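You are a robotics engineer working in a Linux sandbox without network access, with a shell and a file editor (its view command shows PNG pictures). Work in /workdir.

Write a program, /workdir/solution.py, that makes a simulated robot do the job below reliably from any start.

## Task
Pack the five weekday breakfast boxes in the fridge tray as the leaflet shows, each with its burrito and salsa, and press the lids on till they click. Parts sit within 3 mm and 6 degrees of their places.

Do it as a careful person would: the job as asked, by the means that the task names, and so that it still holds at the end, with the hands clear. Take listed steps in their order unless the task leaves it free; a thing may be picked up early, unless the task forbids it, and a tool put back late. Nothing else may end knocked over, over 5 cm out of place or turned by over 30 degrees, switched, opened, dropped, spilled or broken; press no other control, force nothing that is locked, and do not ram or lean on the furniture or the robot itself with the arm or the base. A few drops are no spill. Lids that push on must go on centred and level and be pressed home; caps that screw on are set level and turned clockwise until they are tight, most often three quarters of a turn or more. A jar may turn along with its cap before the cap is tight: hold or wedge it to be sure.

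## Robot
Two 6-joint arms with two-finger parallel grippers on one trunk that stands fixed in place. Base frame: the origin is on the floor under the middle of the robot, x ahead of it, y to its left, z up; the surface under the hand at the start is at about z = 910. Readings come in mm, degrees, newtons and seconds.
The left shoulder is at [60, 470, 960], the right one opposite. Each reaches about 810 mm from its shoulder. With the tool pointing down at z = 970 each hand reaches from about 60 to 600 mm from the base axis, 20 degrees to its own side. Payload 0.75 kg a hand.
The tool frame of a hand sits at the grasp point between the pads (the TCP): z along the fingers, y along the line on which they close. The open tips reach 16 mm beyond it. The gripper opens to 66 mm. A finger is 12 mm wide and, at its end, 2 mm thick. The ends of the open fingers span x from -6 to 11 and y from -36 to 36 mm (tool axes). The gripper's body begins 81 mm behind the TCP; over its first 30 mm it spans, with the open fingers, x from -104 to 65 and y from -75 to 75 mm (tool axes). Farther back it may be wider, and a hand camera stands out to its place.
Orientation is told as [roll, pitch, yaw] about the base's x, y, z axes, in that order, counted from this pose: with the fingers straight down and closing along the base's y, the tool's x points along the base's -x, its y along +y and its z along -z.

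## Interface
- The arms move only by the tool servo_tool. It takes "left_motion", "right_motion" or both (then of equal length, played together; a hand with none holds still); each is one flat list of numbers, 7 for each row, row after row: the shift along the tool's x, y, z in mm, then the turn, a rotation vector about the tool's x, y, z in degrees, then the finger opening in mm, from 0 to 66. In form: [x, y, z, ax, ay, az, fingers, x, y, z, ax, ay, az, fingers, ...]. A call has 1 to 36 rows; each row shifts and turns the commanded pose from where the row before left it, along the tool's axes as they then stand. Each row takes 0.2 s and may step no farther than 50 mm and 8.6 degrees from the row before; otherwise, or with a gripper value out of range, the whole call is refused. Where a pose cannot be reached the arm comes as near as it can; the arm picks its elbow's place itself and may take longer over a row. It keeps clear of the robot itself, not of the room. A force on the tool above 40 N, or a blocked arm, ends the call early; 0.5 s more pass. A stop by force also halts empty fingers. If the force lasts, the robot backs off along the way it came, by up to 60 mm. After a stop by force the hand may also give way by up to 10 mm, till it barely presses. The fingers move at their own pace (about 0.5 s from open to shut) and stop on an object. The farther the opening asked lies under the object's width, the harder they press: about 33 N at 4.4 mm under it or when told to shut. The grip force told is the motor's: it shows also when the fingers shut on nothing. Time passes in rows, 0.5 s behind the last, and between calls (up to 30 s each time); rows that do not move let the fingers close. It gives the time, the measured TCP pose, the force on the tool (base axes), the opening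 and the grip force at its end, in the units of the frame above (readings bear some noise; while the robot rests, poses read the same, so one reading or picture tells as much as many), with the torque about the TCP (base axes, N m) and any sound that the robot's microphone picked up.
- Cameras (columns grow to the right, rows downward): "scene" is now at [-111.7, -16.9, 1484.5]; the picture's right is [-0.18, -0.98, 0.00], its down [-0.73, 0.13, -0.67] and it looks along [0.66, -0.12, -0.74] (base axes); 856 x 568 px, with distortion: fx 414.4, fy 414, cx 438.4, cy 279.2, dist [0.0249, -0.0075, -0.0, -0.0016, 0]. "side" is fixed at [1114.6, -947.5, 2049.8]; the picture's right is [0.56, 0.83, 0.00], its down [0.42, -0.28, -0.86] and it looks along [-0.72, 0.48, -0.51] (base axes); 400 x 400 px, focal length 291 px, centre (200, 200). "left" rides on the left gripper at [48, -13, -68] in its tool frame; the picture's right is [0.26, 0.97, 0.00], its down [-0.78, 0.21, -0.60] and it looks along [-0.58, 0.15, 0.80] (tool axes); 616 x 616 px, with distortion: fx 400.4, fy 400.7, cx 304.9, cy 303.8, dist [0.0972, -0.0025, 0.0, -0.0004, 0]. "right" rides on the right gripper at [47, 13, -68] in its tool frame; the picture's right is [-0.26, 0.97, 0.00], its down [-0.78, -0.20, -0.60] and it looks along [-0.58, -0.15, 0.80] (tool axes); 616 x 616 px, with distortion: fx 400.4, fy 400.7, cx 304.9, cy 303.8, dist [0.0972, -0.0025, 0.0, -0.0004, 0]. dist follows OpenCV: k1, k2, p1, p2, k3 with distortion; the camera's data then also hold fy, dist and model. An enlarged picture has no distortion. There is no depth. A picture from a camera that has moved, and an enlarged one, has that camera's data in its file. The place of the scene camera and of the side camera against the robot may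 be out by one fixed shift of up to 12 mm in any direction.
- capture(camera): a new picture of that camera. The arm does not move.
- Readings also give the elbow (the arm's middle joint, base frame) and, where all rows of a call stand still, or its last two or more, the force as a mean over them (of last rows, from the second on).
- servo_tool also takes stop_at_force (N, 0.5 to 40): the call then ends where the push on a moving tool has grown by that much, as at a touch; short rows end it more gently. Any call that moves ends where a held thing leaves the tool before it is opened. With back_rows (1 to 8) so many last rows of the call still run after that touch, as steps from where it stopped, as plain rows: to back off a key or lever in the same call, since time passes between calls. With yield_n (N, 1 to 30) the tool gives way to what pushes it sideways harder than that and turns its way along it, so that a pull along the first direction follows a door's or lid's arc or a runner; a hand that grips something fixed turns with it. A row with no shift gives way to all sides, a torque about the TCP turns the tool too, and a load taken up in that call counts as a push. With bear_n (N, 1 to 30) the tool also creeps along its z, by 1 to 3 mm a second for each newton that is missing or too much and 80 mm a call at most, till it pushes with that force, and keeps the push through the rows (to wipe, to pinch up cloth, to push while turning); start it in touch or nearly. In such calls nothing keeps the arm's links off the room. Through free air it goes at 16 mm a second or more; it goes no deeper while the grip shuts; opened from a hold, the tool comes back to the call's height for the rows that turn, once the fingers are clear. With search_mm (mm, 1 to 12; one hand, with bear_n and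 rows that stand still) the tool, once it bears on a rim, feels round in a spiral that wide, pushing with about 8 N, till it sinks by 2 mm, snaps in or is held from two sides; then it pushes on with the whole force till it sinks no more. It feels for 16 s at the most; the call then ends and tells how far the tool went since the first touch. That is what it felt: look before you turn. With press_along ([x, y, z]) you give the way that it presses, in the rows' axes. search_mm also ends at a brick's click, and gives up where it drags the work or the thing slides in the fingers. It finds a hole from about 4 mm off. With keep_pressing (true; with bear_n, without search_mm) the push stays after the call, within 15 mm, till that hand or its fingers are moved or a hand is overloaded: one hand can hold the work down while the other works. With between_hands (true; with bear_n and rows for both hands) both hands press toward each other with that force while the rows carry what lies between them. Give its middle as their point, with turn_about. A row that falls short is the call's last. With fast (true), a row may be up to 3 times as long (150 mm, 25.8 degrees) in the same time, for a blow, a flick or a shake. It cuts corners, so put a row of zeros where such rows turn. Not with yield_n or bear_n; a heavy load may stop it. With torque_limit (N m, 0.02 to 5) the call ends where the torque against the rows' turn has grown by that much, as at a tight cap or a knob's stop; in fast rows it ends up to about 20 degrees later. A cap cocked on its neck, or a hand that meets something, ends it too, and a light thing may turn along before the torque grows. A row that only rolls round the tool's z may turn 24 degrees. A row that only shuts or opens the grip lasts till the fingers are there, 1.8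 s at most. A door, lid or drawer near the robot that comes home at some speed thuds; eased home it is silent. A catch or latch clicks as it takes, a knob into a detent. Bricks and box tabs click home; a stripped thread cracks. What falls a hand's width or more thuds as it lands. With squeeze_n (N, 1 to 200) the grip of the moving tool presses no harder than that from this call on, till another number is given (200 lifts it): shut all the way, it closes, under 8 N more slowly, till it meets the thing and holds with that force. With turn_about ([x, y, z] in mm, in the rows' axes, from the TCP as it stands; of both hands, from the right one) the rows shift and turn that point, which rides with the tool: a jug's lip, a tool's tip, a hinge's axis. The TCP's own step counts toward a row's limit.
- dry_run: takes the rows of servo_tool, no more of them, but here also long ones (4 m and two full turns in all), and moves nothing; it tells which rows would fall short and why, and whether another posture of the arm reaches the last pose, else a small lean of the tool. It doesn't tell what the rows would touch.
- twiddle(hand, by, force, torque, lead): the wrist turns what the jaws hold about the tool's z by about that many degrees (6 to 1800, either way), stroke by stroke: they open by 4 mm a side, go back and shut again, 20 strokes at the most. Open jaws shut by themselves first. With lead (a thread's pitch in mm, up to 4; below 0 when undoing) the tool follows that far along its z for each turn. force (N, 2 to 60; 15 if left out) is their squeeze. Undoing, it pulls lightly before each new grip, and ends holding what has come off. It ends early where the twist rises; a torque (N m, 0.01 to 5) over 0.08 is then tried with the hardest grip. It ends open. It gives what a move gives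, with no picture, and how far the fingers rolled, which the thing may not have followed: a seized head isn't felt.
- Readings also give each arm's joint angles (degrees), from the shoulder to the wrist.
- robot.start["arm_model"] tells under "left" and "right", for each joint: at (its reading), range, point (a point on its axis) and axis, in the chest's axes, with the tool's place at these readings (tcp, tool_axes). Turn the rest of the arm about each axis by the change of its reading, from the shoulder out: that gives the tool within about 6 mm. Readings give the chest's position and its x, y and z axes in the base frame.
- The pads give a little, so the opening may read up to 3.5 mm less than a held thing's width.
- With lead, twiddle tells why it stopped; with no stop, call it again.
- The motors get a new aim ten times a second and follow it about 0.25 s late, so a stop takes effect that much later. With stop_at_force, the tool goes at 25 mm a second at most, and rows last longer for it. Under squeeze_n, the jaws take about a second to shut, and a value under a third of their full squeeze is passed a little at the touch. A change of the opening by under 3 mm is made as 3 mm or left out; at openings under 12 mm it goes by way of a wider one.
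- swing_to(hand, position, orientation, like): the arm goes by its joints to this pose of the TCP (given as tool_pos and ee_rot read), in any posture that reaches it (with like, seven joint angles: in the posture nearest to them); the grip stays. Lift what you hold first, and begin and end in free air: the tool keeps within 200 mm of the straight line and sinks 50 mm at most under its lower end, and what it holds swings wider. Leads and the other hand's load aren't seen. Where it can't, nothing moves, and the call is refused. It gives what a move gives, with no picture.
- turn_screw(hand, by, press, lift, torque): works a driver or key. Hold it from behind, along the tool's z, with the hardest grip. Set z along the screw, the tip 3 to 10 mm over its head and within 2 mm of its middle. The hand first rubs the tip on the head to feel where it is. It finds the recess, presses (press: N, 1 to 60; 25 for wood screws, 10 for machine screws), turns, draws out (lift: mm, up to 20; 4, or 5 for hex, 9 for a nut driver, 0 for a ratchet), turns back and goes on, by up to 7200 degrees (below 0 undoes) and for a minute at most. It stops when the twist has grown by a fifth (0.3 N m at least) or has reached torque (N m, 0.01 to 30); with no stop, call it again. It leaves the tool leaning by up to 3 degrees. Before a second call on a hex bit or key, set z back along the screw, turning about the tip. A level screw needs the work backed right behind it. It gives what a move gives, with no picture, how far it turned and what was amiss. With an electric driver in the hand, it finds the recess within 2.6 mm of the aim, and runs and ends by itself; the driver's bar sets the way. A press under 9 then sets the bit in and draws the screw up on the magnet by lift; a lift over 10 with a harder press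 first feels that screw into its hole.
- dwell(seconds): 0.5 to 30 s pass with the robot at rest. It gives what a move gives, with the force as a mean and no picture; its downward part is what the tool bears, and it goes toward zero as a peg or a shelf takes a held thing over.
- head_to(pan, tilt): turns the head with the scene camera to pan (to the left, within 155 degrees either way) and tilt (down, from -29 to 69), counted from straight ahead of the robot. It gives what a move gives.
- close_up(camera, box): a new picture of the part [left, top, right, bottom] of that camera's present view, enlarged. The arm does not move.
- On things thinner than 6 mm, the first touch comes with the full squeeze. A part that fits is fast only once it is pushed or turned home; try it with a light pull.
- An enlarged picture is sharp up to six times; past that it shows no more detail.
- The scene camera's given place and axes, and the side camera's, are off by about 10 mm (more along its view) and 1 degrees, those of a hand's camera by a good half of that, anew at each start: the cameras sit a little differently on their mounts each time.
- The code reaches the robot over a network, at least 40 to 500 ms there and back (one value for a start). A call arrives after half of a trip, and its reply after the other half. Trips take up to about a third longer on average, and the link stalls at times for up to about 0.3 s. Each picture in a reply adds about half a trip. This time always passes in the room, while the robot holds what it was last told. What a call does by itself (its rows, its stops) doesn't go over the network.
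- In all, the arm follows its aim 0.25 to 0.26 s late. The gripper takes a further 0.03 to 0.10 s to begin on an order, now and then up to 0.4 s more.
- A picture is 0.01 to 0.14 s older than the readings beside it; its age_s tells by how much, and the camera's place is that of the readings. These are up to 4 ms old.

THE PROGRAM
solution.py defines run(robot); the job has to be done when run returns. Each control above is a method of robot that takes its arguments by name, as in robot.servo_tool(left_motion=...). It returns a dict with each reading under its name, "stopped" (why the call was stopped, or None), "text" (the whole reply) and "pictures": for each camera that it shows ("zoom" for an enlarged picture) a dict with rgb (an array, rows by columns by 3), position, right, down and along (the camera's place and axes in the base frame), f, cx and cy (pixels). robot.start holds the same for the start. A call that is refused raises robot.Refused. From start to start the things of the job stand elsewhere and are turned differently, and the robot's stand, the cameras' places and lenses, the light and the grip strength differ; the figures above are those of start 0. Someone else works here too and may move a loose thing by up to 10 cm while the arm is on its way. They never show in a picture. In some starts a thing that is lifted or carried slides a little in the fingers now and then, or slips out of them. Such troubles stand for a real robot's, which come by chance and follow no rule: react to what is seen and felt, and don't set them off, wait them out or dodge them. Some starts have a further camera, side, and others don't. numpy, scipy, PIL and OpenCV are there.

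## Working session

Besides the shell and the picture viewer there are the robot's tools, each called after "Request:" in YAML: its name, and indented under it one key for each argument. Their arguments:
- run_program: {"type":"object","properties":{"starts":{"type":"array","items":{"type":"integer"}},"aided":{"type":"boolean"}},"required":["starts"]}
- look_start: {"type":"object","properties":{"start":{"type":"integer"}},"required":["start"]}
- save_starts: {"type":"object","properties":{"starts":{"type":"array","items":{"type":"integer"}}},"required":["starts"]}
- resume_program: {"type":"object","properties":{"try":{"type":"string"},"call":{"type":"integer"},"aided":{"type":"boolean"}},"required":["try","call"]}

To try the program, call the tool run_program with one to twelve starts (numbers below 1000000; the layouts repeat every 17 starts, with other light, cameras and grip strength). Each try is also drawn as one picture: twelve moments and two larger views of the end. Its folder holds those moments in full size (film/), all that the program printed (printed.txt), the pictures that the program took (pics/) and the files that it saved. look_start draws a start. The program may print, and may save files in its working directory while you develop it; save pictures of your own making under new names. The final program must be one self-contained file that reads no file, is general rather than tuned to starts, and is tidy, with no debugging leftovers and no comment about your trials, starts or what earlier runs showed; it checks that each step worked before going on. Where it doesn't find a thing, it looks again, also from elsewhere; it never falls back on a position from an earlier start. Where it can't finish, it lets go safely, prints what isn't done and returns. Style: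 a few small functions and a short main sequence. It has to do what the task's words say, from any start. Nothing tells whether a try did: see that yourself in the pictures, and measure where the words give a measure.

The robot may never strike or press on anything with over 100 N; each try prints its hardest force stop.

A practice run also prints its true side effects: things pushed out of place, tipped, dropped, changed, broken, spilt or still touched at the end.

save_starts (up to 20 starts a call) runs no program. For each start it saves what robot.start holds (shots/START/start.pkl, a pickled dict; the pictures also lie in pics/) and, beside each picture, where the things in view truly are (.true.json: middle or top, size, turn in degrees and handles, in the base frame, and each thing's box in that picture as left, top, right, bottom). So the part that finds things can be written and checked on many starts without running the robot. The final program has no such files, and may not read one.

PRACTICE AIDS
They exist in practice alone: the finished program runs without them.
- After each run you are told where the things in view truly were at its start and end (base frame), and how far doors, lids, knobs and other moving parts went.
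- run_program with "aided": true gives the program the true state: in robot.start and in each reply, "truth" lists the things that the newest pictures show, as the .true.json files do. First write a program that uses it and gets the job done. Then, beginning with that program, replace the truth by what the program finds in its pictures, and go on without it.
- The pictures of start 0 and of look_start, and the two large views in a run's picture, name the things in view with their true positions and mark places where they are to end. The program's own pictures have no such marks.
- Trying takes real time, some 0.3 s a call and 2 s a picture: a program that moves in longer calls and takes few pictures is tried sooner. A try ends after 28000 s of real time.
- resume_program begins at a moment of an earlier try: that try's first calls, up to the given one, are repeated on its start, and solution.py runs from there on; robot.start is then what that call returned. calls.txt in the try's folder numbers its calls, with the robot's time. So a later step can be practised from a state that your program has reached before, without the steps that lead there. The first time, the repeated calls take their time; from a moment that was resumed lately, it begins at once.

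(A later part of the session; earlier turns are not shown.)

```bash
cd /workdir; cat p/g_move.py p/h_look.py
```

```text
# ---------------------------------------------------------------- moving an arm

GIVE = np.array([.2, .15, .09, .3, .3, .3])          # how far each joint yields, in degrees per N m
FRICTION = np.array([.15, .17, .12, .2, .17, .22])    # how far each trails its command, unloaded
MOST = np.array([.3, .5, 2, .4, 1, .5])               # the largest miss that is put down to such lag
ENDS = np.array([(-174, -103, 14, -174, -104, -174.5), (174, 69, 177, 174, 124.8, 174.5)])     # of the joints
TUCKED = np.array([0, 0, 92, 0, 70, 0])
SAFE = TABLE + 80                                    # nothing on the counter stands as high as this
CARRY = 15                                           # how far a load moves in a row, on average


def torques(hand, q, push):
    """The joints' load from the arm's weight, and from pushing on something with the tool."""
    T, axes, points = chain(hand, q)
    elbow, centre, z = points[2], points[3], T[:3, 2]
    masses = [(.8, .3 * points[1] + .7 * elbow, 2), (.73, .35 * elbow + .65 * centre, 3), (.12, centre + 50 * z, 5),
              (.85, centre + 115 * z - 12 * T[:3, 0], 6)]
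    loads = [(at, [0, 0, -9.81 * mass], count) for mass, at, count in masses] + [(T[:3, 3], -np.asarray(push), 6)]
    return sum((axes * np.cross(at - points, force)).sum(1) * (np.arange(6) < count) for at, force, count in loads) / 1e3


def eased(count):
    return (1 - np.cos(np.pi * np.arange(1, count + 1) / count)) / 2


def between(A, B, share):
    R = cv2.Rodrigues(np.radians(untwist(inv(A) @ B)[3:]) * share)[0]
    return pose(A[:3, 3] + share * (B[:3, 3] - A[:3, 3]), A[:3, :3] @ R)


def glide(stops, paces):
    """Rows that ease from stop to stop, with no number changing by more than its pace on average."""
    return np.vstack([a + eased(int(abs((b - a) / paces).max()) + 1)[:, None] * (b - a) for a, b in zip(stops, stops[1:])])


def swivels(A, B):
    """The tool's yaw, roll and pitch at A, and their changes on the short and the long way round to B."""
    start, end = [Rotation.from_matrix(T[:3, :3] @ np.diag([1, -1, -1])).as_euler('ZXY', degrees=True) for T in (A, B)]
    short = wrap(end - start)
    return start, (short, short - [360 * np.sign(short[0]), 0, 0])


def hazard(world, kind, way):
    """How much harm a fall could do along a load's way: it may land on other things or go over the counter's edge."""
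    footprints = apply(way, hull_points(kind)) * [1, 1, 0] + [0, 0, TABLE + 27]
    over = clearance(world, footprints).min(1) < 10
    brink = 1 / (1 + np.exp((way[:, 0, 3] - COUNTER[0] - 45) / 20))
    return (.06 + .4 * over + brink + .005 * (way[:, 2, 3] - way[:, 2, 3].min()) + 2 * (1 - way[:, 2, 2])).sum()


def fewest_moves(J, miss, exact):
    """Joint changes that undo a miss; each joint that moves brings an error of its own, so few do."""
    best = (np.inf,)
    for use in product((0, 1), (1,), *[(0, 1)] * 4):
        A = J * use
        step = np.linalg.solve(A.T @ A + np.eye(6) / 2, exact * use / 2 - A.T @ miss)
        cost = norm(miss + J @ step) ** 2 + np.dot(use, [1.2, 0, 1.2, .4, .3, .2]) + norm(step - exact) ** 2 / 2
        if sum(use) > 1 and cost < best[0]:
            best = (cost, step * [1, abs(step[1]) > .4, 1, 1, 1, 1])
    return best[1]


class Arm:
    """Drives one arm by true tool poses, making up for its sag and for the friction in its joints."""

    def __init__(self, robot, world, hand):
        self.robot, self.world, self.hand = robot, world, hand
        self.reply, self.q = robot.start, joints(robot.start, hand)
        self.sent = None                  # the commanded pose; None while it is not known
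        self.opening, self.view = OPEN, None
        self.origin = None                # the pose at which the load was taken up
        self.trim = np.zeros((2, 6))      # the lag that the model misses, for each sense and joint

    def call(self, name, **arguments):
        try:
            reply = getattr(self.robot, name)(**arguments)
        except self.robot.Refused as refusal:
            raise Trouble(refusal) from None
        self.world.clicks += any(sound in reply['text'] for sound in ('snap', 'click'))
        if name != 'capture':
            self.reply, self.q = reply, joints(reply, self.hand)
        return reply

    def read(self, name):
        return self.reply[f'{self.hand}_{name}']

    def pose(self):
        return self.world.tool(self.hand, self.q)

    def load(self):
        return next((part for part in self.world.known() if part.hand == self.hand), None)

    def command(self, q, sense=0, push=(0, 0, 0)):
        """The angles to ask for to bring the joints to q, moving in these senses (0: staying put)."""
        load = torques(self.hand, q, push)
        trim = (self.trim[0] * (1 - sense) + self.trim[1] * (1 + sense)) / 2
        return (q - GIVE * load + sense * (FRICTION + .075 * abs(load)) + trim).clip(*ENDS)

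    def swing(self, q):
        """Commands these joint angles outright, which makes the commanded pose known."""
        T = forward(self.hand, q)
        self.call('swing_to', hand=self.hand, position=T[:3, 3].tolist(), like=np.insert(q, 2, 0).tolist(),
                  orientation=Rotation.from_matrix(T[:3, :3] @ DOWN).as_euler('xyz', degrees=True).tolist())
        self.sent = T

    def send(self, commands, **options):
        """Commands these joint angles one after the other (None: the same again)."""
        if self.sent is None:
            self.call('servo_tool', **{self.hand + '_motion': [*25 * self.pose()[2, :3], 0, 0, 0, self.opening]})
            self.swing(self.command(self.q))
        rows = []
        for q in commands:
            T = self.sent if q is None else forward(self.hand, q)
            step = untwist(inv(self.sent) @ T)
            count = int(max(norm(step[:3]) / 48, norm(step[3:]) / 8.3)) + 1
            way = [self.sent] + [between(self.sent, T, k / count) for k in range(1, count + 1)]
            rows += [[*untwist(inv(A) @ B), self.opening] for A, B in zip(way, way[1:])]
            self.sent = T
        for chunk in np.array_split(rows, (len(rows) + 35) // 36):
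            reply = self.call('servo_tool', **{self.hand + '_motion': chunk.ravel().tolist()}, **options)
            if reply['stopped'] or 'out of reach' in reply['text']:
                self.sent = None
                raise Trouble(reply['stopped'] or f'the {self.hand} arm fell short')

    def follow(self, path, learn=.2, push=(0, 0, 0)):
        """Moves through joint readings and ends with the joints at ease; learns how they trail."""
        commands, last, sense = [], self.q.copy(), np.zeros(6, int)
        for q in path:
            moving = abs(q - last) > .02
            sense[moving], last[moving] = np.sign(q - last)[moving], q[moving]
            commands.append(self.command(q, sense, push))
        self.send(commands + [commands[-1]] * 2 + [self.command(path[-1], 0, push)])
        share = np.where(sense, learn * np.array([1 - sense / 3, 1 + sense / 3]) * .75, .8)
        self.trim = (self.trim + share * (path[-1] - self.q).clip(-MOST, MOST)).clip(-1.5 * MOST, 1.5 * MOST)

    def probes(self):
        """The points, in the tool's frame, whose places matter most."""
        part = self.load()
        if part is None:
            return TIP + np.array([(0, 0, 0), (0, 35, 0), (0, -35, 0), (0, 0, 0)])
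        length = SIZE[part.kind][0]
        return apply(self.world.pose(part), np.array([(length, 0, 0), (-length, 0, 0), (0, 30, 0), (0, -30, 0)]))

    def misses(self, q, T):
        """How far the probes lie, at joint readings q, from their places at T."""
        return apply(self.world.tool(self.hand, q), self.probes()) - apply(T, self.probes())

    def levelled(self, T, height=0):
        """The joint readings once the shoulder alone has brought the tool to this height over T."""
        q, radius = self.q.copy(), norm((apply(T, self.probes()).mean(0) - shoulder(self.hand))[:2])
        for _ in range(4):
            q[1] += np.degrees((self.misses(q, T)[:, 2].mean() - height) / radius)
        return q

    def hover(self, T, height):
        """The pose to which the shoulder alone lifts the tool from T."""
        radius = norm((T[:3, 3] - shoulder(self.hand))[:2])
        return self.world.tool(self.hand, self.world.aim(self.hand, T) - [0, np.degrees(height / radius), 0, 0, 0, 0])

    def astray(self, T):
        """By how much the shoulder alone would miss T."""
        return norm(self.misses(self.levelled(T), T) * [1, 1, .5], axis=1).max()

    def settle(self, T, tolerance=.8):
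        """Sets the other joints so that the shoulder alone can lower the tool to T; gives the error left."""
        for attempt in range(8):
            error = self.astray(T)
            if error > 40:
                raise Trouble(f'the {self.hand} hand is far off its way')
            if error < tolerance + .1 * attempt or attempt == 7:
                return error
            q = self.levelled(T)
            miss = self.misses(q, T)
            J = np.array([(self.misses(q + e, T) - miss).ravel() for e in np.eye(6)]).T
            self.follow([self.q + fewest_moves(J, miss.ravel(), self.world.aim(self.hand, T) - q)], .6)

    def stroke(self, T, height=0, tolerance=np.inf):
        """Moves the shoulder alone to a height over T; gives the error in height that is left."""
        errors = []
        for attempt in range(4):
            way = self.levelled(T, height) - self.q
            self.follow(self.q + eased(int(abs(way[1]) / .7) + 1)[:, None] * way, .5 * (tolerance < 5))
            errors.append(self.misses(self.q, T)[:, 2].mean() - height)
            blocked = attempt and min(errors[-2:]) > 3.5 and errors[-2] - errors[-1] < 1.5
            if blocked or abs(errors[-1]) < tolerance + .6 * attempt:
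                break
        return errors[-1]

    def bear(self, force):
        """Pushes straight down on what the tool touches, swelling to this force and fading again."""
        light, full = [self.command(self.q, 0, (0, 0, -push)) for push in (force / 2, force)]
        self.send([light, full] + [None] * 4 + [light, self.command(self.q)])

    def within_reach(self, T, most=np.inf):
        """The pose, drawn level toward the shoulder if it lies too far, though by no more than most."""
        w = self.world.wrist(self.hand, T)
        radius = norm(w[..., :2], axis=-1, keepdims=True)
        short = (radius - np.sqrt(((REACH + .5) ** 2 - w[..., 2:] ** 2).clip(0))).clip(0)
        if short.max() > most:
            raise Trouble(f'the {self.hand} arm does not reach far enough')
        return pose(-short / radius * w * [1, 1, 0]) @ T

    def straight(self, A, B, step):
        count = int(max(norm(B[:3, 3] - A[:3, 3]), 4 * norm(untwist(inv(A) @ B)[3:])) / step * 1.5) + 1
        return [self.within_reach(between(A, B, share)) for share in eased(count)]

    def points(self):
        """Points on the hand, and under its load as low as that may slide, in the tool's frame."""
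        part, points = self.load(), hand_points(OPEN)[0]
        if part is None:
            return points
        return np.vstack([points, apply(self.world.pose(part), hull_points(part.kind) - [0, 0, SIZE[part.kind][0] / 4])])

    def above(self, T):
        """The pose or poses, lifted until the hand and its load pass over everything."""
        lowest = apply(T, self.points())[..., 2].min(-1, keepdims=True)
        return self.within_reach(pose((SAFE - lowest).clip(0) * [0, 0, 1]) @ T)

    def arcs(self, A, B):
        """Ways from A to B that swing the wrist round the shoulder, the plainest first."""
        a, b = [np.r_[np.degrees(np.arctan2(y, x)), np.hypot(x, y), z] for x, y, z in wrist(self.hand, np.array([A, B]))]
        start, changes = swivels(A, B)
        for draw, change in product((0, 50, 110), changes):
            length = norm(A[:3, 3] - B[:3, 3]) / (CARRY if self.load() else 28)
            share = eased(int(max(length, abs(change).max() / 5.5, draw / 10, 4)) + 1)
            azimuth, radius, z, yaw, roll, pitch = (np.r_[a, start] + share[:, None] * np.r_[b - a, change]).T
            R = attitude(yaw, -pitch, roll)
            w = turn(2, azimuth)[:, :, 0] * (radius - draw * np.sin(np.pi * share))[:, None] + z[:, None] * [0, 0, 1]
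            yield pose(shoulder(self.hand) + w + HAND * R[:, :, 2], R)

    def doglegs(self, A, B):
        """Ways that take the load straight to some point and on, turning it before, after or there, the tool uprighted."""
        centre = self.world.pose(self.load())[:3, 3]
        a, b = apply(np.array([A, B]), centre[None])[:, 0]
        start, changes = swivels(A, B)
        bends = product((360, 405, 470, 540), (a[1], (a[1] + b[1]) / 2, b[1], 290 * SIDE[self.hand]), [b[2]])
        turns = [((1,), 1), ((.5,), 1), ((0,), 1), ((.15, .85), .4), ((.15, .85), 0)]
        for bend, change, (shares, lean) in product([b, *bends], changes, turns):
            stops = [np.r_[bend, (start + share * change) * [1, 1, lean]] for share in shares]
            way = glide([np.r_[a, start], *stops, np.r_[b, start + change]], [CARRY] * 3 + [5.5] * 3)
            R = attitude(way[:, 3], -way[:, 5], way[:, 4])
            yield pose(way[:, :3] - R @ centre, R)

    def detours(self, A, B):
        """Ways from A to B joint by joint, with the arm drawn in more and more."""
        ends = self.world.aim(self.hand, np.array([A, B]))
        for share in (0, .25, .5, .75, 1):
            stops = [ends[0], *(ends + share * (TUCKED - ends) * [0, 1, 1, 1, 1, 0]), ends[1]]
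            yield np.array([self.world.tool(self.hand, q) for q in glide(stops, [2.5, 3, 4, 5, 5, 6])])

    def routes(self, A, B):
        """The ways from A to B that the joints allow; with a load, the least hazardous first."""
        part, routes = self.load(), []
        for route in (*self.arcs(A, B), *(self.doglegs(A, B) if part else ()), *self.detours(A, B)):
            route = np.array([A, *self.above(route)])
            q = self.world.aim(self.hand, route)
            excess = np.maximum(LOWEST - q, q - HIGHEST).clip(0)
            if (excess < excess[[0, -1]].max(0) + 2.5).all() and abs(np.diff(q, axis=0)).max() < 35:
                routes.append(route)
        if part:
            routes.sort(key=lambda route: hazard(self.world, part.kind, route @ self.world.pose(part)))
        return routes

    def travel(self, T):
        """Goes up, over everything and down to T."""
        here = self.pose()
        A, B, points = self.above(here), self.above(T), self.points()
        needed = min(room_distance(self.world, apply(np.array([A, B]), points)).min() - 2, 12)
        for route in self.routes(A, B):
            if room_distance(self.world, apply(route, points)).min() > needed:
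                self.trim *= .5
                way = [*self.straight(here, A, 22), *route[1:], *self.straight(B, T, 22)]
                return self.follow(self.world.aim(self.hand, np.array(way)))
        raise Trouble(f'the {self.hand} arm has no clear way')

    def fingers(self, opening, **options):
        self.opening = opening
        self.send([None] * 2, **options)

    def look(self):
        lens = self.call('capture', camera=self.hand)['pictures'][self.hand]
        if norm(lens['position'] - (forward(self.hand, self.q) @ MOUNT[self.hand])[:3, 3]) > 1.8:
            self.call('dwell', seconds=2)     # the arm was still creeping
            lens = self.call('capture', camera=self.hand)['pictures'][self.hand]
        self.view = View(lens, self.reply, self.hand)
        return observe(self.world, self.view)


# ---------------------------------------------------------------- looking round

# Where each camera goes to look down on the counter: x, y on the hand's own side, z, yaw and tilt.
SURVEY = [(480, 70, 1190, -20, 40), (330, 40, 1200, -35, 30), (320, 280, 1250, -10, 30), (500, 330, 1270, 10, 38),
          (640, 380, 1260, 15, 49), (520, 520, 1270, 30, 38), (330, 500, 1250, 35, 28), (650, 480, 1190, -25, 54),
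          (450, 430, 1220, -60, 30), (530, 240, 1240, -50, 40), (360, 150, 1200, -80, 28), (300, 380, 1200, -50, 25)]


def vantage(hand, x, y, z, yaw, tilt):
    """The tool's pose that puts its camera at x, y, z."""
    R = attitude(yaw, tilt)
    return pose([x, y, z] - R @ MOUNT[hand][:3, 3], R)


def look_from(arm, x, y, z, yaw, tilt):
    s = SIDE[arm.hand]
    arm.opening = OPEN
    arm.travel(vantage(arm.hand, x, s * y, z, s * yaw, tilt))
    return arm.look()


def park(arm):
    """Takes the hand to its own side, out of the other's way."""
    s = SIDE[arm.hand]
    if s * arm.pose()[1, 3] < 380 or arm.pose()[2, 3] < 1100:
        arm.travel(vantage(arm.hand, 380, s * 440, 1230, -np.sign(arm.q[5]) * s * 30, 25))


def take_turn(arms, hand):
    for other in arms.values():
        if other.hand != hand:
            park(other)
    with suppress(Trouble):               # letting go under load shifts the commanded pose unannounced
        arms[hand].swing(arms[hand].command(arms[hand].q))
    return arms[hand]


def inspect(arm, T, height=230):
    """Looks down on a place from about this height, with as little a turn of the arm as will do."""
    world, hand = arm.world, arm.hand
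    yaw, tilt, back = np.meshgrid(np.arange(-180, 180, 10), np.arange(15, 56, 5), np.arange(0, 161, 40))
    R = attitude(yaw.ravel(), tilt.ravel())
    toward = (shoulder(hand) - T[:3, 3]) * [1, 1, 0]
    eye = T[:3, 3] + [0, 0, height] + back.reshape(-1, 1) * toward / norm(toward)
    tools = pose(eye - R @ MOUNT[hand][:3, 3], R)
    seen = apply(inv(tools @ MOUNT[hand]), T[None, :3, 3])[:, 0]
    astray = norm(seen[:, :2] / seen[:, 2:] - [0, .2], axis=1)
    cost = strain(world, hand, tools) + 12 * astray + back.ravel() / 30
    cost += abs(world.aim(hand, tools) - arm.q).max(1) / 25
    cost[room_distance(world, apply(tools, arm.points())).min(1) < 12] = np.inf
    arm.travel(tools[cost.argmin()])
    if arm.opening < OPEN:
        arm.fingers(OPEN)
    return arm.look()


def survey(arms, wanted):
    """Looks round with both hands until the wanted parts are found; False if some stay missing."""
    for views in (SURVEY[:7], SURVEY[7:]):
        for hand in SIDE:
            for view in views:
                if all(part.base is not None for part in wanted):
                    return True
                look_from(take_turn(arms, hand), *view)
    return all(part.base is not None for part in wanted)


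def seek(arms, part):
    """Looks for a part from several sides where it was last, and then everywhere."""
    for aside, height in ((0, 290), (70, 220), (-70, 220)):
        if part.base is None and part.last is not None:
            arm = take_turn(arms, 'left' if part.last[1, 3] > 0 else 'right')
            inspect(arm, pose([0, aside, 0]) @ part.last, height)
    return survey(arms, [part])
```

```bash
cd /workdir; cat p/i_job.py
```

```text
# ---------------------------------------------------------------- picking and placing

HOVER, CLEAR, NEAR = 45, 21, 12
SQUEEZE = {'box': 25, 'burrito': 12, 'cup': 12, 'lid': 15}
SNUG = {'box': 1.8, 'burrito': 2.4, 'cup': 2.2}       # a part that lands farther off is set in anew


def offset(kind, A, B):
    """How far apart two poses of a part are: level distance and turn."""
    D = inv(B) @ A
    return norm(D[:2, 3]), abs(wrap(heading(D), {'box': 360, 'cup': 1e-6}.get(kind, 180)))


def alike(kind, T, other):
    """Of the poses in which a part looks as it does at T, the nearest to the other."""
    turns = T @ pose([0, 0, 0], turn(2, np.arange(0, 360, {'box': 360, 'cup': 1}.get(kind, 180))))
    return turns[(turns[:, :3, :3] * other[:3, :3]).sum((1, 2)).argmax()]


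def vagueness(arm, part):
    """The standard error of the part's place against this hand."""
    x, y, *_, yaw = np.diag(arm.world.spread(arm, part))
    return np.sqrt(x + y + yaw * (part.kind != 'cup') * np.radians(SIZE[part.kind][0]) ** 2)


def slipping(world, part, doubt):
    """The root of a covariance for a held part that may slide (along, across, up) and turn about the fingertips."""
    back = inv(world.pose(part)) @ pose(TIP)
    R = np.c_[np.cross(back[:3, 1], [0, 0, 1]), back[:3, 1], [0, 0, 1]]
    lever, turning = np.radians(np.cross(back[:3, 3], np.eye(3)).T), R * (.15 if part.kind == 'cup' else 1)
    return np.block([[R, lever @ turning], [0 * R, turning]]) * doubt


def approach(arm, spot, tool):
    """Hovers over a part and measures it anew, since someone may have moved it; gives the tool's pose at it."""
    world, opening, part, expected = arm.world, arm.opening, spot.part, spot.T

    def seen_there(fits):
        if part.base is None or np.greater(offset(part.kind, world.pose(part), expected), (6, 5)).any():
            raise Trouble(f'the {part} has moved')
        return part in fits

    arm.travel(arm.hover(tool, HOVER))
    world.loosen(part, resting(3, 2))
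    seen = seen_there(arm.look())
    if not seen or vagueness(arm, part) > 1.2:
        if not any(seen_there(inspect(arm, expected, height)) or seen for height in (200, 290)) and part.last is None:
            world.lose(part, expected)
            raise Trouble(f'the {part} is not to be seen')
        arm.opening = opening
        arm.travel(arm.hover(tool, HOVER))
        seen_there(arm.look())
    return arm.within_reach(alike(part.kind, world.pose(part), expected) @ inv(expected) @ tool, 3)


def holds(arm, grasp):
    return max(grasp.width - 7, 1) < arm.read('opening') < grasp.width + 5


def seize(arm, part, grasp, T):
    """Lowers the open fingers from just above the tool pose T, and closes them on the part."""
    world = arm.world
    arm.settle(T, 1.5)
    for attempt in range(3):
        arm.stroke(T, CLEAR)
        arm.settle(T, 1)
        if abs(arm.stroke(T, 0, 1.2)) < 4 and arm.astray(T) < 3:
            break
    else:
        raise Trouble(f'the fingers did not get down at the {part}')
    arm.fingers(0, squeeze_n=SQUEEZE[part.kind] if grasp.width > 10 else 200)
    held, pinched = inv(arm.pose()) @ world.pose(part) @ grasp.sag, grasp.width < 10
    if not pinched:                   # the fingers have centred it
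        middle = apply(inv(held), TIP[None]) * [part.kind != 'cup', 0, 1]
        held = pose(apply(held, middle)[0] * [0, -1, 0]) @ held
    world.put(part, held, np.zeros(6), arm.hand)
    world.loosen(part, slipping(world, part, [1, 1.5, 1, 4, 2, 2] if pinched else [.7, .4, .7, .6, 1.5, 1.5]))


def pick(arm, part, grasp, spot, tool):
    arm.opening = grasp.opening
    T = approach(arm, spot, tool)
    seize(arm, part, grasp, T)
    arm.origin = arm.pose()
    if not holds(arm, grasp):
        raise Trouble(f'the fingers missed the {part}')
    arm.stroke(T, HOVER)
    check_load(arm, part, grasp)


def check_load(arm, part, grasp):
    """Measures how the part sits in the fingers, where it may have slid."""
    world = arm.world
    arm.look()
    held, before = world.pose(part), (world.x.copy(), world.P.copy())
    world.loosen(part, slipping(world, part, [.8, .15, .8, .3, 1.5, .3]))
    fit = track(world, arm.view, part, slipping(world, part, [5, .3, 5, 1, 8, 1]))
    slide = untwist(inv(held) @ world.pose(part))
    if part.kind in ('burrito', 'lid') and norm(slide[:3]) < 3.5 and norm(slide[3:]) < 5.5:
        world.x, world.P = before     # their faint edges tell no more than the grasp did
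    if not holds(arm, grasp) or (fit and fit.good.mean() < .5 and len(part.failed) < 4):
        raise Trouble(f'the {part} has slipped')


def release(arm, T, opening):
    """Opens the fingers, only a little while they are low, and lifts them clear."""
    arm.fingers(opening)
    arm.stroke(T, HOVER)
    arm.opening = OPEN
    arm.stroke(T, 2 * HOVER)


def lower(arm, T, opening, slack, sag):
    """Lowers the load from just above T, and anew if it lands more than slack off its aim or sag above it."""
    points = hand_points(opening)[0]
    heights = [h for h in np.arange(-.5, 9) if clearance(arm.world, apply(raised(T, h), points)).min() > 1.2]
    blocked = 0
    for limit in (slack, slack + .3, slack + .6, np.inf):
        if not heights or blocked == 2:
            break
        if arm.settle(T) < 2.5:
            down = arm.stroke(T, heights[0], 2) < sag
            if arm.world.clicks or (down and norm(arm.misses(arm.q, T).mean(0)[:2]) < limit):
                return True
            blocked += not down
        arm.stroke(T, NEAR)
    return False


def place(arm, part, grasp, target, tool):
    """Sets the held part down with the tool near the given pose; target() tells where, by the newest pictures."""
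    world = arm.world
    level = target()[2, 3] - TABLE
    capping, packing = level > 20, 1 < level < 12

    def aim():
        T = alike(part.kind, target(), tool @ world.pose(part)) @ inv(world.pose(part))
        return arm.within_reach(T, .7 if capping or packing else 8)

    arm.travel(arm.hover(aim(), HOVER))
    if capping:                       # a clear lid can't be made out over the tray
        arm.look()
    else:
        check_load(arm, part, grasp)
    if arm.settle(aim()) > 3.5 or arm.stroke(aim(), NEAR, 6) > 6:
        raise Trouble(f'the {part} does not get over its place')
    if not capping:
        check_load(arm, part, grasp)
    T, opening = aim(), min(arm.read('opening') + (5 if grasp.width > 10 else 14), OPEN)
    slack, sag = (1, 3.5) if packing else (np.inf, 3.5 if level > 1 else 7)
    if not holds(arm, grasp) or not lower(arm, T, opening, slack, sag):
        raise Trouble(f'the {part} does not go down')
    down = arm.pose() @ world.pose(part)
    world.put(part, pose([*down[:2, 3], target()[2, 3]], turn(2, heading(down))), [1.5, 1.5, 1, .7, .7, 1.5])
    release(arm, T, opening)
    if capping:
        return
    if part not in arm.look():
        inspect(arm, down, 200)
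    if part.base is None:
        raise Trouble(f'the {part} is not where it was put')


# ---------------------------------------------------------------- working with the fingertips

def touch(arms, part, options):
    """Brings the fingertips just short of a part in the cheapest of these ways; gives arm, way and tool pose."""
    world = arms['left'].world
    spot = Spot(world, part, world.pose(part), options, part.kind == 'box').check()
    costs = spot.prices().min(0) + [option.cost for option in options * 2]
    if np.isinf(costs.min()):
        raise Trouble(f'no hand reaches the {part}')
    option, T = (options * 2)[costs.argmin()], spot.tool(costs.argmin())
    arm = take_turn(arms, option.hand)
    arm.opening = option.opening if option.width else 0
    if part.day is None:
        T = approach(arm, spot, T)
    else:
        arm.travel(arm.hover(T, HOVER))
    arm.settle(T, 1.5)
    arm.stroke(T, NEAR)
    arm.settle(T, 1.5)
    return arm, option, T


def drag(arms, part):
    """Draws a lid or a box that lies too far for a carry toward the robot."""
    world, pinch = arms['left'].world, part.kind == 'box'
    part.tries += 1
    arm, rake, T = touch(arms, part, tugs() if pinch else rakes())
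    rake.cost += 1
    arm.stroke(T, 0, 2)
    way = (T @ inv(rake.T))[:3, :3] @ rake.way
    end = pose(way) @ T
    world.lose(part, pose(way / 2) @ world.pose(part))
    if pinch:
        arm.fingers(0, squeeze_n=200)
    arm.follow(world.aim(arm.hand, np.array(arm.straight(T, end, 6))), 0, (0, 0, 0 if rake.width else -3))
    if pinch:
        arm.fingers(rake.opening)
    arm.stroke(end, HOVER)
    part.failed.clear()
    inspect(arm, part.last, 250)


def press(arms, lid):
    """Presses on a lid, and harder if it does not click."""
    arm, _, T = touch(arms, lid, presses())
    for force in (20, 28, 32):
        arm.stroke(T, 1)
        arm.bear(force)
        arm.stroke(T, NEAR)
        if arm.world.clicks:
            break
    arm.stroke(T, HOVER)


def shut(arms, lid, grasp, tool):
    """Presses a lid home; one that won't click is taken off again, to be set on anew."""
    world = arms['left'].world
    if not world.clicks:
        persist(arms, lambda arms: press(arms, lid), 3)
    lid.clicked = world.clicks > 0
    if not lid.clicked:
        arm, T = take_turn(arms, grasp.hand), alike('lid', world.pose(lid), tool @ inv(grasp.T)) @ grasp.T
        arm.opening = grasp.opening
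        arm.travel(arm.hover(T, HOVER))
        seize(arm, lid, grasp, raised(T, 6))
        arm.stroke(T, HOVER)
        raise Trouble('a lid did not click')


# ---------------------------------------------------------------- the job

def accept(world, part, day, limit):
    """Counts a part as packed if it sits within the limit; the more often it didn't, the less strict the test."""
    limits = np.array([limit, limit + 1.5]) + .2 * part.tries
    good = part.base is not None and all((offset(part.kind, world.pose(part), T) < limits).all()
                                         for T in seats(world, part.kind, day))
    part.day, part.tries = (day, part.tries) if good else (None, part.tries + 1)
    return good


def review(arm, tool, day):
    """Measures a day's box from where this hand will bring the lid; tells if all still sits well."""
    world = arm.world
    packed = [world.filled(kind, day) for kind in ('box', 'burrito', 'cup')]
    arm.opening = OPEN
    arm.travel(arm.hover(tool, 90))
    arm.look()
    for part in packed:
        world.loosen(part, resting(1.5, 1))
        track(world, arm.view, part, resting(6, 4))
    return all(accept(world, part, day, 2.8) for part in packed)


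def carry(arms, part, day):
    """Takes a part one leg of the way to its place; False if no way leads there."""
    world = arms['left'].world
    goal = goal_pose(world, part.kind, day)
    close = offset(part.kind, world.pose(part), goal)[0] < 10
    strays = [other for other in beneath(world, part.kind, goal, 0) if other.day is None and other is not world.tray]
    leg = plan(world, part, goal)
    if leg is None or (set(strays) - {part} and not close):
        return close and accept(world, part, day, 3)
    index, start, spot = leg
    grasp, tool, last = (start.options * 2)[index], spot.tool(index), spot.T is goal
    arm = take_turn(arms, grasp.hand)
    if last and part.kind == 'lid' and not review(arm, tool, day):
        return True
    part.failed.append(grasp)         # stays if the carry fails, so that the next try differs
    pick(arm, part, grasp, start, start.tool(index))
    world.clicks = 0
    place(arm, part, grasp, lambda: goal_pose(world, part.kind, day) if last else spot.T, tool)
    if last and part.kind == 'lid':
        part.day = day
        shut(arms, part, grasp, tool)
    elif last:
        accept(world, part, day, SNUG[part.kind])
    part.failed.clear()
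    return True


def fill(arms, kind, days):
    """Does the next thing toward filling these days with parts of one kind; False if nothing can be done."""
    world = arms['left'].world
    loose = [part for part in world.standing() if part.kind == kind and part.day is None and part.tries < 8]
    from_left = sum(world.pose(part)[1, 3] for part in loose) > 0
    for day in sorted(days, reverse=from_left):       # the far end first, so that no load passes over finished work
        goal = goal_pose(world, kind, day)
        for part in sorted(loose, key=lambda part: norm((world.pose(part) - goal)[:3, 3])):
            if part.hue == LEAFLET[kind][day] and carry(arms, part, day):
                return True
    far = [part for part in loose
           if kind in ('box', 'lid') and world.pose(part)[0, 3] > 560 and world.pose(part)[2, 3] < TABLE + 3]
    if far:
        drag(arms, min(far, key=lambda part: world.pose(part)[0, 3]))
    return bool(far)


def advance(arms):
    """Does the next thing in the leaflet's order; False if nothing is left that can be done."""
    world, ready = arms['left'].world, range(5)
    for part in world.parts:
        if part.base is None and part.tries < 6:
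            part.tries += 3 * (not seek(arms, part))
            return True
    for kind in LEAFLET:
        days = [day for day in ready if not world.filled(kind, day)]
        if days and fill(arms, kind, days):
            return True
        ready = [day for day in ready if day not in days]
    return False


def recover(arms):
    """Frees the hands after trouble: what one holds goes back to where it was taken up."""
    for arm in arms.values():
        part = arm.load()
        if part:
            arm.call('dwell', seconds=2)          # fingers that have lost it come to shut
        if part and arm.read('opening') > 1:
            arm.travel(arm.hover(arm.origin, HOVER))
            arm.settle(arm.origin, 2)
            arm.stroke(arm.origin, 1, 3)
        here = arm.pose()
        if part:
            arm.world.lose(part, here @ arm.world.pose(part))
        if part or here[2, 3] < SAFE + HOVER:
            release(arm, here, min(arm.read('opening') + 6, OPEN))
            inspect(arm, pose([*here[:2, 3], TABLE]), 290)


def look_round(arms):
    for arm in arms.values():
        arm.swing(inverse(arm.hand, vantage(arm.hand, 380, SIDE[arm.hand] * 440, 1230, SIDE[arm.hand] * 30, 25)))
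        arm.look()
    survey(arms, arm.world.parts)
    if arm.world.tray.base is not None:
        arm.world.leaflet = leaflet_span(arm.world)
    return arm.world.tray.base is None


def stand_clear(arms):
    recover(arms)
    for arm in arms.values():
        park(arm)


def let_go(arms):
    """The last resort: sets a load that could not be taken back down right where it hangs."""
    for arm in arms.values():
        if arm.load():
            lowest = apply(arm.pose() @ arm.world.pose(arm.load()), corners(arm.load().kind))[:, 2].min()
            arm.stroke(raised(arm.pose(), TABLE - lowest), 1, 3)
            release(arm, arm.pose(), OPEN)


def persist(arms, step, rounds):
    """Repeats a step for as long as it tells of more to do, and recovers from trouble on the way."""
    troubled = False
    for _ in range(rounds):
        try:
            if troubled:
                recover(arms)
            troubled = False
            if not step(arms):
                return
        except Trouble as trouble:
            print('Trying again:', trouble)
            troubled = True


def run(robot):
    world = World()
    arms = {hand: Arm(robot, world, hand) for hand in SIDE}
    persist(arms, look_round, 3)
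    if world.tray.base is not None:
        persist(arms, advance, 120)
    persist(arms, stand_clear, 4)
    persist(arms, let_go, 1)
    missing = [f'{DAYS[day]} {kind}' for kind in LEAFLET for day in range(5) if not world.filled(kind, day)]
    missing += [f'{DAYS[lid.day]} click' for lid in world.parts if lid.kind == 'lid' and lid.day is not None
                and not lid.clicked]
    print('Not done: ' + ', '.join(missing) if missing else 'All five boxes are packed and their lids have clicked.')
```

```bash
cd /workdir; cat exp/route_stat.py; cat exp/job_sim.py; cat exp/dev.py; diff <(cat exp/p_037/f_plan.py) p/f_plan.py | head -80
```

```text
# hazard statistics of the loaded travels on the stand-in
import sys,os
args=sys.argv[2:]; sys.argv=sys.argv[:2]
exec(open('/workdir/exp/job_sim.py').read())
if os.environ.get('OLD'):
    Arm.doglegs=lambda s,A,B:(); _h=hazard; hazard=lambda *a:0; CARRY=28
else: _h=hazard
ST=[]; _f=Arm.follow; PATHS=[]
def follow(s,path,*a,**k):
    p=s.load()
    if p and len(path)>8 and not a:
        T=np.array([s.world.tool(s.hand,q) for q in path]); way=T@s.world.pose(p)
        if norm(way[0,:2,3]-way[-1,:2,3])>30 or len(path)>20:
            fp=apply(way,hull_points(p.kind))*[1,1,0]+[0,0,TABLE+27]; over=clearance(s.world,fp).min(1)<10
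            ST.append((p.kind,len(path),over.mean(),way[:,0,3].min(),way[:,2,3].max(),np.degrees(np.arccos(way[:,2,2].min())),abs(np.diff(path,axis=0)).max(),norm(np.diff(way[:,:3,3],axis=0),axis=1).max(),path[:,4].min(),norm(wrist(s.hand,T)[:,:2],axis=1).min()))
            PATHS.append((p.kind,way[:,:2,3]))
    return _f(s,path,*a,**k)
Arm.follow=follow
ims=[]
for st in map(int,args):
    t=time.time(); PATHS.clear(); out,T,worst=sim(st,int(sys.argv[1])); print(st,[o for o in out if o[0] in '[NC'],'T=%.0f'%T,'clear %.0f'%worst[0],'cpu %.0f'%(time.time()-t),flush=True)
    im=np.full((350,600,3),255,np.uint8); uv=lambda p:np.c_[(600-p[:,1])/2,(880-p[:,0])/2].astype(np.int32)
    W=layout(st); cv2.polylines(im,[uv(apply(W.tray.base,corners('tray')[[0,2,6,4]]))],True,(0,0,0),1); cv2.line(im,(0,312),(600,312),(0,0,0),2)
    for k,w in PATHS: cv2.polylines(im,[uv(w)],False,dict(box=(255,0,0),burrito=(0,160,0),cup=(0,0,255),lid=(200,120,200))[k],1)
    ims.append(im)
save('a',tile(ims,2))
for k in LEAFLET:
    A=np.array([s[1:] for s in ST if s[0]==k]); print(k,len(A),'rows %.0f over %.2f'%(A[:,0].mean(),A[:,1].mean()),'xmin',np.sort(A[:,2])[:4].round(),'zmax',np.sort(A[:,3])[-3:].round(),'tilt',np.sort(A[:,4])[-3:].round(),'dq',np.sort(A[:,5])[-3:].round(),'step %.0f'%A[:,6].max(),'q5 %.0f'%A[:,7].min(),'r %.0f'%A[:,8].min())
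# whole job on a kinematic stand-in: checks planning and paths
import os
src=open('/workdir/exp/plan_sim.py').read().split("if __name__")[0]; exec(src); exec(open('/workdir/exp/fake.py').read())
GIVE=GIVE*0; FRICTION=FRICTION*0
Arm.command=lambda s,q,sense=0,push=0:q
def sim(st,seed=0):
    rng=np.random.default_rng(seed+st); W=layout(st); R=Fake(st); out=[]; worst=[99,99]
    boxes=[p for p in W.known() if p.kind=='box']; src=layout((st+5+seed)%17 if (st+5+seed)%17!=11 else 0); ty=W.tray.base[1,3]
    for lid,b in zip([p for p in W.parts if p.kind=='lid'],[p for p in src.known() if p.kind=='box']):
        for k in range(100):
            T=pose([b.base[0,3],min(ty-240,-340)-rng.uniform(0,200),910],turn(2,-heading(b.base)))
            if all(distance(o.kind,apply(inv(W.pose(o)),apply(T,hull_points('lid')))).min()>8 for o in W.known()): break
        W.put(lid,T,resting(1,1))
    for p in W.known(): p.base=pose([float(os.environ.get('SHIFT',0)),0,0])@p.base
    W.leaflet=leaflet_span(W); arms={h:Arm(R,W,h) for h in SIDE}; truth={}
    def look(s):
        for p,T in truth.items():
            if p.base is None: W.put(p,T,resting(1,1))
        return {p:1 for p in W.known()}
    Arm.look=look; g=globals(); g['track']=lambda *a:None; g['vagueness']=lambda a,p:0; g['holds']=lambda a,gr:True
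    def fingers(s,o,**k):
        s.opening=o if o else getattr(s,'want',3); s.send([None]*2)
    Arm.fingers=fingers
    def mypick(arm,part,grasp,*T): arm.want=grasp.width; out.append(f'{part.kind[:3]}:{desc(grasp,0)}'); _pick(arm,part,grasp,*T)
    def mydrag(arms,lid):
        for a in arms.values(): a.want=3
        T=W.pose(lid); w=np.array([450,450*np.sign(T[1,3]),910])-T[:3,3]; truth[lid]=pose(w*min(1,(120 if lid.kind=='lid' else 70)/norm(w)))@T; out.append('DRAG(%.0f,%.0f,%.0f)'%(*T[:2,3],heading(T))); _drag(arms,lid)
    def travel(s,T):
        n=len(R.trace); _travel(s,T); tr=np.array([t for h,t in R.trace[n:]]); pts=np.vstack([hand_points(s.opening)[0]]+([apply(W.pose(s.load()),hull_points(s.load().kind))] if s.load() else []))
        c=clearance(W,apply(tr,pts)).min(1)[min(4,len(tr)-1):].min(); worst[0]=min(worst[0],c)
        if c<3:
            C=clearance(W,apply(tr,pts)); C[:min(4,len(tr)-1)]=99; i,j=np.unravel_index(C.argmin(),C.shape)
            out.append('CLOSE%.0f[%d/%d %s at %s]'%(c,i,len(tr),pts[j].round().astype(int).tolist(),apply(tr[i],pts[j][None])[0].round().astype(int).tolist()))
    def bear(s,f): s.world.clicks+=1
    g['pick']=mypick; g['drag']=mydrag; Arm.travel=travel; Arm.bear=bear; g['print']=lambda *a:out.append('['+' '.join(map(str,a))+']')
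    for arm in arms.values(): arm.swing(inverse(arm.hand,vantage(arm.hand,380,SIDE[arm.hand]*440,1230,SIDE[arm.hand]*30,25)))
    def myrecover(arms):
        for a in arms.values():
            if a.load(): p=a.load(); W.put(p,a.origin@W.pose(p),resting(1,1))
    g["recover"]=myrecover
    persist(arms,advance,90); persist(arms,stand_clear,3); out+=['NOT DONE '+str(p) for p in W.parts[1:] if p.day is None]
    del g['print']; return out,R.t,worst
_pick,_drag,_travel=pick,drag,Arm.travel
for st in map(int,sys.argv[2:]):
    t=time.time(); out,T,worst=sim(st,int(sys.argv[1])); print(st,' '.join(out),'T=%.0f'%T,'clear %.0f'%worst[0],'cpu %.0f'%(time.time()-t),flush=True)


import pickle as _pk, time as _tm
_LOG=open('log.txt','w'); _N=[0]; _T0=_tm.time()
def dlog(*a): _LOG.write(' '.join(map(str,a))+'\n'); _LOG.flush()
np.set_printoptions(precision=1,suppress=True,linewidth=200)
def snapshot(w): return dict(x=w.x.copy(),P=w.P.astype(np.float32),parts=[(p.base,p.hand,p.day,p.tries) for p in w.parts],last_q=dict(w.last_q),leaflet=w.leaflet)
_last={}; _TR=[None]
def tdiff(r):
    out=[]
    for t in r.get('truth') or []:
        c=np.array(t['centre']); k=t['name'].split()[-1][:3]
        near=[(norm(c-v),kk) for kk,v in _last.items() if kk[0]==k]
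        dist,key=min(near) if near else (1e9,None)
        if dist>20: _last[(k,len(_last))]=c
        elif dist>0:
            if c[2]<943 and abs(c[2]-_last[key][2])<2: out.append(f'{k}{c.astype(int).tolist()}{(c-_last[key]).astype(int).tolist()}')
            _last[key]=c
    if out: dlog('   ~',_N[0],*out)
_call=Arm.call
def _dcall(self,name,**a):
    r=_call(self,name,**a); _N[0]+=1
    tdiff(r); _TR[0]=r.get('truth')
    if name=='dwell': dlog('   dwell',_N[0])
    extra=[l for l in r['text'].split('\n') if l and not l.startswith(('t:','left','right','chest','head'))]
    extra=[l for l in extra if not l.startswith('stops so far')]+[l for l in r['text'].split('\n') if 'out of reach' in l]
    if r.get('stopped') or (extra and name!='capture'): dlog('   !',_N[0],name,r.get('stopped'),extra)
    return r
Arm.call=_dcall
_look=Arm.look
def _dlook(self,*a,**k):
    t=_tm.process_time(); p=self.load(); before=p and self.world.pose(p); known=self.world.known(); f=_look(self,*a,**k); now=self.world.known()
    dlog('  look',_N[0],self.hand[0],'t=%.0f'%self.reply['t'],' '.join('%s%s:%.2f/%d'%(p.hue[0],p.kind[:3],x.match,x.seen) for p,x in f.items()),
         *['+'+str(q)+tr(q,self.world) for q in now if q not in known],*['LOST '+str(q) for q in known if q not in now]); return f
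Arm.look=_dlook
_View=View
class View(_View):
    def __init__(self,lens,reply,hand):
        _View.__init__(self,lens,reply,hand); p=self.lens
        pic=dict(p); pic['rgb']=cv2.imencode('.png',p['rgb'])[1]
        with open('looks.pkl','ab') as f: _pk.dump(dict(n=_N[0],hand=hand,pic=pic,reply=reply,truth=_TR[0],world=snapshot(_W[0])),f)
_W=[None]; _winit=World.__init__
def _dinit(self): _winit(self); _W[0]=self
World.__init__=_dinit
def perr(arm,T):
    A=arm.pose(); return np.r_[apply(A,TIP[None])[0]-apply(T,TIP[None])[0],untwist(inv(T)@A)[3:]]
_settle=Arm.settle
def _dsettle(self,T,*a,**k):
    n=_N[0]; r=_settle(self,T,*a,**k); dlog('   settle',_N[0],'%.1f'%r,'n',_N[0]-n,'d=%.0f'%norm(self.world.wrist(self.hand,T))); return r
Arm.settle=_dsettle
_stroke=Arm.stroke
def _dstroke(self,T,h=0,*a,**k):
    n=_N[0]; r=_stroke(self,T,h,*a,**k)
    if h<20: dlog('   stroke',_N[0],h,'%.1f'%r,'n',_N[0]-n,self.misses(self.levelled(T),T)[:2].ravel(),'F',self.read('ft_force'))
    return r
Arm.stroke=_dstroke
_fingers=Arm.fingers
def _dfingers(self,o,**k):
    n=self.reply['t']; r=_fingers(self,o,**k); dlog('   fingers',_N[0],o,'->',self.read('opening'),self.read('grip_force'),'%.1fs'%(self.reply['t']-n)); return r
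Arm.fingers=_dfingers
def desc(g):
    t=np.degrees(np.arctan2(np.hypot(*g.T[:2,2]),-g.T[2,2]))*np.sign(g.T[2,0]+1e-9); tip=apply(g.T,TIP[None])[0]
    return f"{g.hand[0].upper()}{'p' if g.width<10 else ''}{tip[0]:.0f}/{t:.0f}"
def show(w):
    for p in w.parts: dlog(' ',p,'?' if p.base is None else '%.1f %.1f %.1f %.1f'%(*w.pose(p)[:3,3],heading(w.pose(p))),p.hand or '',p.day)
def tr(part,w):
    return '?' if part.base is None else '(%.0f,%.0f,%.0f,%.0f)'%(*w.pose(part)[:3,3],heading(w.pose(part)))
def _wrap(name,fmt):
    f=globals()[name]
    def g(*a,**k):
        dlog(name.upper(),_N[0],fmt(*a,**k))
        try: return f(*a,**k)
        except Trouble as e: dlog('TROUBLE in',name,e); raise
    globals()[name]=g
_wrap('pick',lambda arm,part,g,*T:f'{part} {tr(part,arm.world)} {desc(g)}')
_wrap('drag',lambda arms,lid:tr(lid,_W[0])); _wrap('press',lambda arms,lid:tr(lid,_W[0])); _wrap('recover',lambda arms:''); _wrap('survey',lambda arms,w:len(w))
_wrap('inspect',lambda arm,T,h=0:T[:2,3])
_place=place
def place(arm,part,grasp,target,tool):
    dlog('PLACE',_N[0],part,target()[:3,3],round(heading(target())))
    try: _place(arm,part,grasp,target,tool)
    except Trouble as e: dlog('TROUBLE in place',e); raise
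    dlog('   result',untwist(inv(target())@alike(part.kind,arm.world.pose(part),target())))
_snaps={}
_advance=advance
def advance(arms):
    _snaps[_N[0]]=dict(world=snapshot(_W[0]),arms={h:dict(sent=a.sent,opening=a.opening,trim=a.trim.copy(),origin=a.origin) for h,a in arms.items()})
    with open('snaps.pkl','ab') as f: _pk.dump((_N[0],_snaps.pop(_N[0])),f)
    dlog('ADVANCE',_N[0])
    if _NP[0]>MAXTROUBLE or max(a.reply['t'] for a in arms.values())>MAXT: _print('DEV CAP'); return False
    return _advance(arms)
_NP=[0]; MAXTROUBLE=14; MAXT=3600
_send=Arm.send
def _dsend(self,c,**k):
    return _send(self,c,**k)
Arm.send=_dsend
_send2=Arm.send
def _dsend2(self,c,**k):
    q0=self.q.copy()
    try: return _send2(self,c,**k)
    finally:
        with open('moves.pkl','ab') as f: _pk.dump(dict(n=_N[0],hand=self.hand,q0=q0,c=c,q=self.q.copy(),F=self.read('ft_force'),trim=self.trim.copy()),f)
Arm.send=_dsend2
_bear=Arm.bear
def _dbear(self,f):
    a=self.pose(); _bear(self,f); dlog('   bear',_N[0],f,'tip',apply(self.pose(),TIP[None])[0],'by',apply(self.pose(),TIP[None])[0]-apply(a,TIP[None])[0],self.read('ft_force'))
Arm.bear=_dbear
_touch=touch
def touch(arms,lid,options):
    r=_touch(arms,lid,options); dlog('   touch',desc(r[1]),r[1].way,apply(r[2],TIP[None])[0]); return r
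_accept=accept
def accept(world,part,day,*a):
    r=_accept(world,part,day,*a)
    dlog('   ACCEPT' if part.day==day else '   REJECT',part,day,*([untwist(inv(T)@alike(part.kind,world.pose(part),T))[[0,1,2,5]] for T in seats(world,part.kind,day)] if part.base is not None else [])); return r
_wrap('seek',lambda arms,p:f'{p} {None if p.last is None else p.last[:2,3]}')
_check=check_load
def check_load(arm,part,grasp):
    b=arm.world.pose(part); _F.clear()
    try: _check(arm,part,grasp)
    finally: dlog('   load',_N[0],_F.get(part),'held',untwist(inv(b)@arm.world.pose(part)),'op',arm.read('opening'))
_F={}; _track=track
def track(world,view,part,leeway=None):
    f=_track(world,view,part,leeway); _F[part]=f and '%.2f/%d'%(f.match,f.seen); return f
_wrap('review',lambda arm,T,day:day); _wrap('shut',lambda arms,lid,g,T:f'{lid.day} clicks {_W[0].clicks}')
_print=print
def print(*a): dlog('PRINT',_N[0],*a); _NP[0]+=1; _print(' '.join(map(str,a))[:70])
def finale(robot):
    show(_W[0]); T=[]
    for c in ('scene','side','left','right'):
        try: T+=robot.capture(camera=c).get('truth') or []
        except robot.Refused: pass
    _pk.dump(dict(world=snapshot(_W[0]),truth=T,start=robot.start.get('truth'),t=robot.dwell(seconds=.5)['t']),open('end.pkl','wb'))
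_run=run
def run(robot):
    guarded(_run,robot)
def guarded(f,robot):
    import traceback
    for g in (f,finale):
        try: g(robot)
        except Exception as e: dlog('CRASH',traceback.format_exc()); _print('CRASH',repr(e)[:100])
6a7
> UNWIND = 7                                # the cost of a carry on which the wrist must roll the long way round
160c161
<     def __init__(self, world, part, T, options, picking, cost=0):
---
>     def __init__(self, world, part, T, options, picking):
164c165,166
<         self.costs, self.checked = np.full(self.tools.shape[:2], float(cost)), False
---
>         self.costs, self.wound = np.zeros((2, *self.tools.shape[:2]))
>         self.checked = False
167,168c169,172
<             liftable = world.aim(hand, raised(self.tools[:, own], 100))[..., 4] < HIGHEST[4] + 2
<             self.costs[:, own] += np.where(liftable, strain(world, hand, self.tools[:, own]), np.inf)
---
>             lifted = world.aim(hand, raised(self.tools[:, own], 100))
>             liftable = ((LOWEST - 2 < lifted) & (lifted < HIGHEST + 2)).all(-1)
>             self.costs[:, own] = np.where(liftable, strain(world, hand, self.tools[:, own]), np.inf)
>             self.wound[:, own] = np.sign(lifted[..., 5])
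182,184c186,191
<     def tool(self, grasp):
<         index = self.options.index(grasp)
<         return self.tools[self.costs[:, index].argmin(), index]
---
>     def prices(self):
>         """The cost of each variant and grasp, first with the wrist wound one way, then the other."""
>         return np.hstack([self.costs + UNWIND * (self.wound != way) for way in (1, -1)])
> 
>     def tool(self, index):
>         return self.tools[self.prices()[:, index].argmin(), index % len(self.options)]
217c224
<     """The cheapest way to the goal in up to so many carries: its cost, first grasp and first two spots."""
---
>     """The cheapest way to the goal in up to so many carries: the index of its first grasp and two spots, or None."""
221c228
<     fees = np.array([grasp.cost + (10, 13, 20, np.inf)[part.failed.count(grasp)] for grasp in options])
---
>     fees = np.array([grasp.cost + (10, 13, 20, np.inf)[part.failed.count(grasp)] for grasp in options] * 2)
224c231
<     held, final = start.costs.min(0) + fees, end.costs.min(0)
---
>     held, final = start.prices().min(0) + fees, end.prices().min(0)
226c233
<         return np.inf, None, None, None
---
>         return None
228,230c235
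<     if direct.min() < 22:
<         return direct.min(), options[direct.argmin()], start, end
<     spots = [Spot(world, part, T, options, True) for T in stages(world, part)]
---
>     spots = [Spot(world, part, T, options, True) for T in stages(world, part)] if direct.min() >= 22 else []
232,233c237,238
<         table = np.array([spot.costs.min(0) for spot in spots] + [final + np.inf])
<         best, reached, trail = (direct.min(), [direct.argmin()], []), held, []
---
>         table = np.array([spot.prices().min(0) for spot in spots] + [final + np.inf])
>         cost, indices, stops, reached, trail = direct.min(), [direct.argmin()], [], held, []
235d239
<             came_by = (reached + table).argmin(1)
237c241
<             trail.append((onward.argmin(0), came_by))
---
>             trail.append((onward.argmin(0), (reached + table).argmin(1)))
239,248c243,252
<             if (reached + final).min() < best[0]:
<                 best = ((reached + final).min(), [(reached + final).argmin()], [])
<                 for left_from, grasp_before in reversed(trail):
<                     best[2].insert(0, spots[left_from[best[1][0]]])
<                     best[1].insert(0, grasp_before[left_from[best[1][0]]])
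<         unchecked = [spot for spot in best[2] if not spot.checked]
<         if not unchecked:
<             return best[0], options[best[1][0]], start, (best[2] + [end])[0]
<         for spot in unchecked:
<             spot.check()
---
>             if (reached + final).min() < cost:
>                 cost, indices, stops = (reached + final).min(), [(reached + final).argmin()], []
>                 for left_from, came_by in reversed(trail):
>                     stops.insert(0, spots[left_from[indices[0]]])
```

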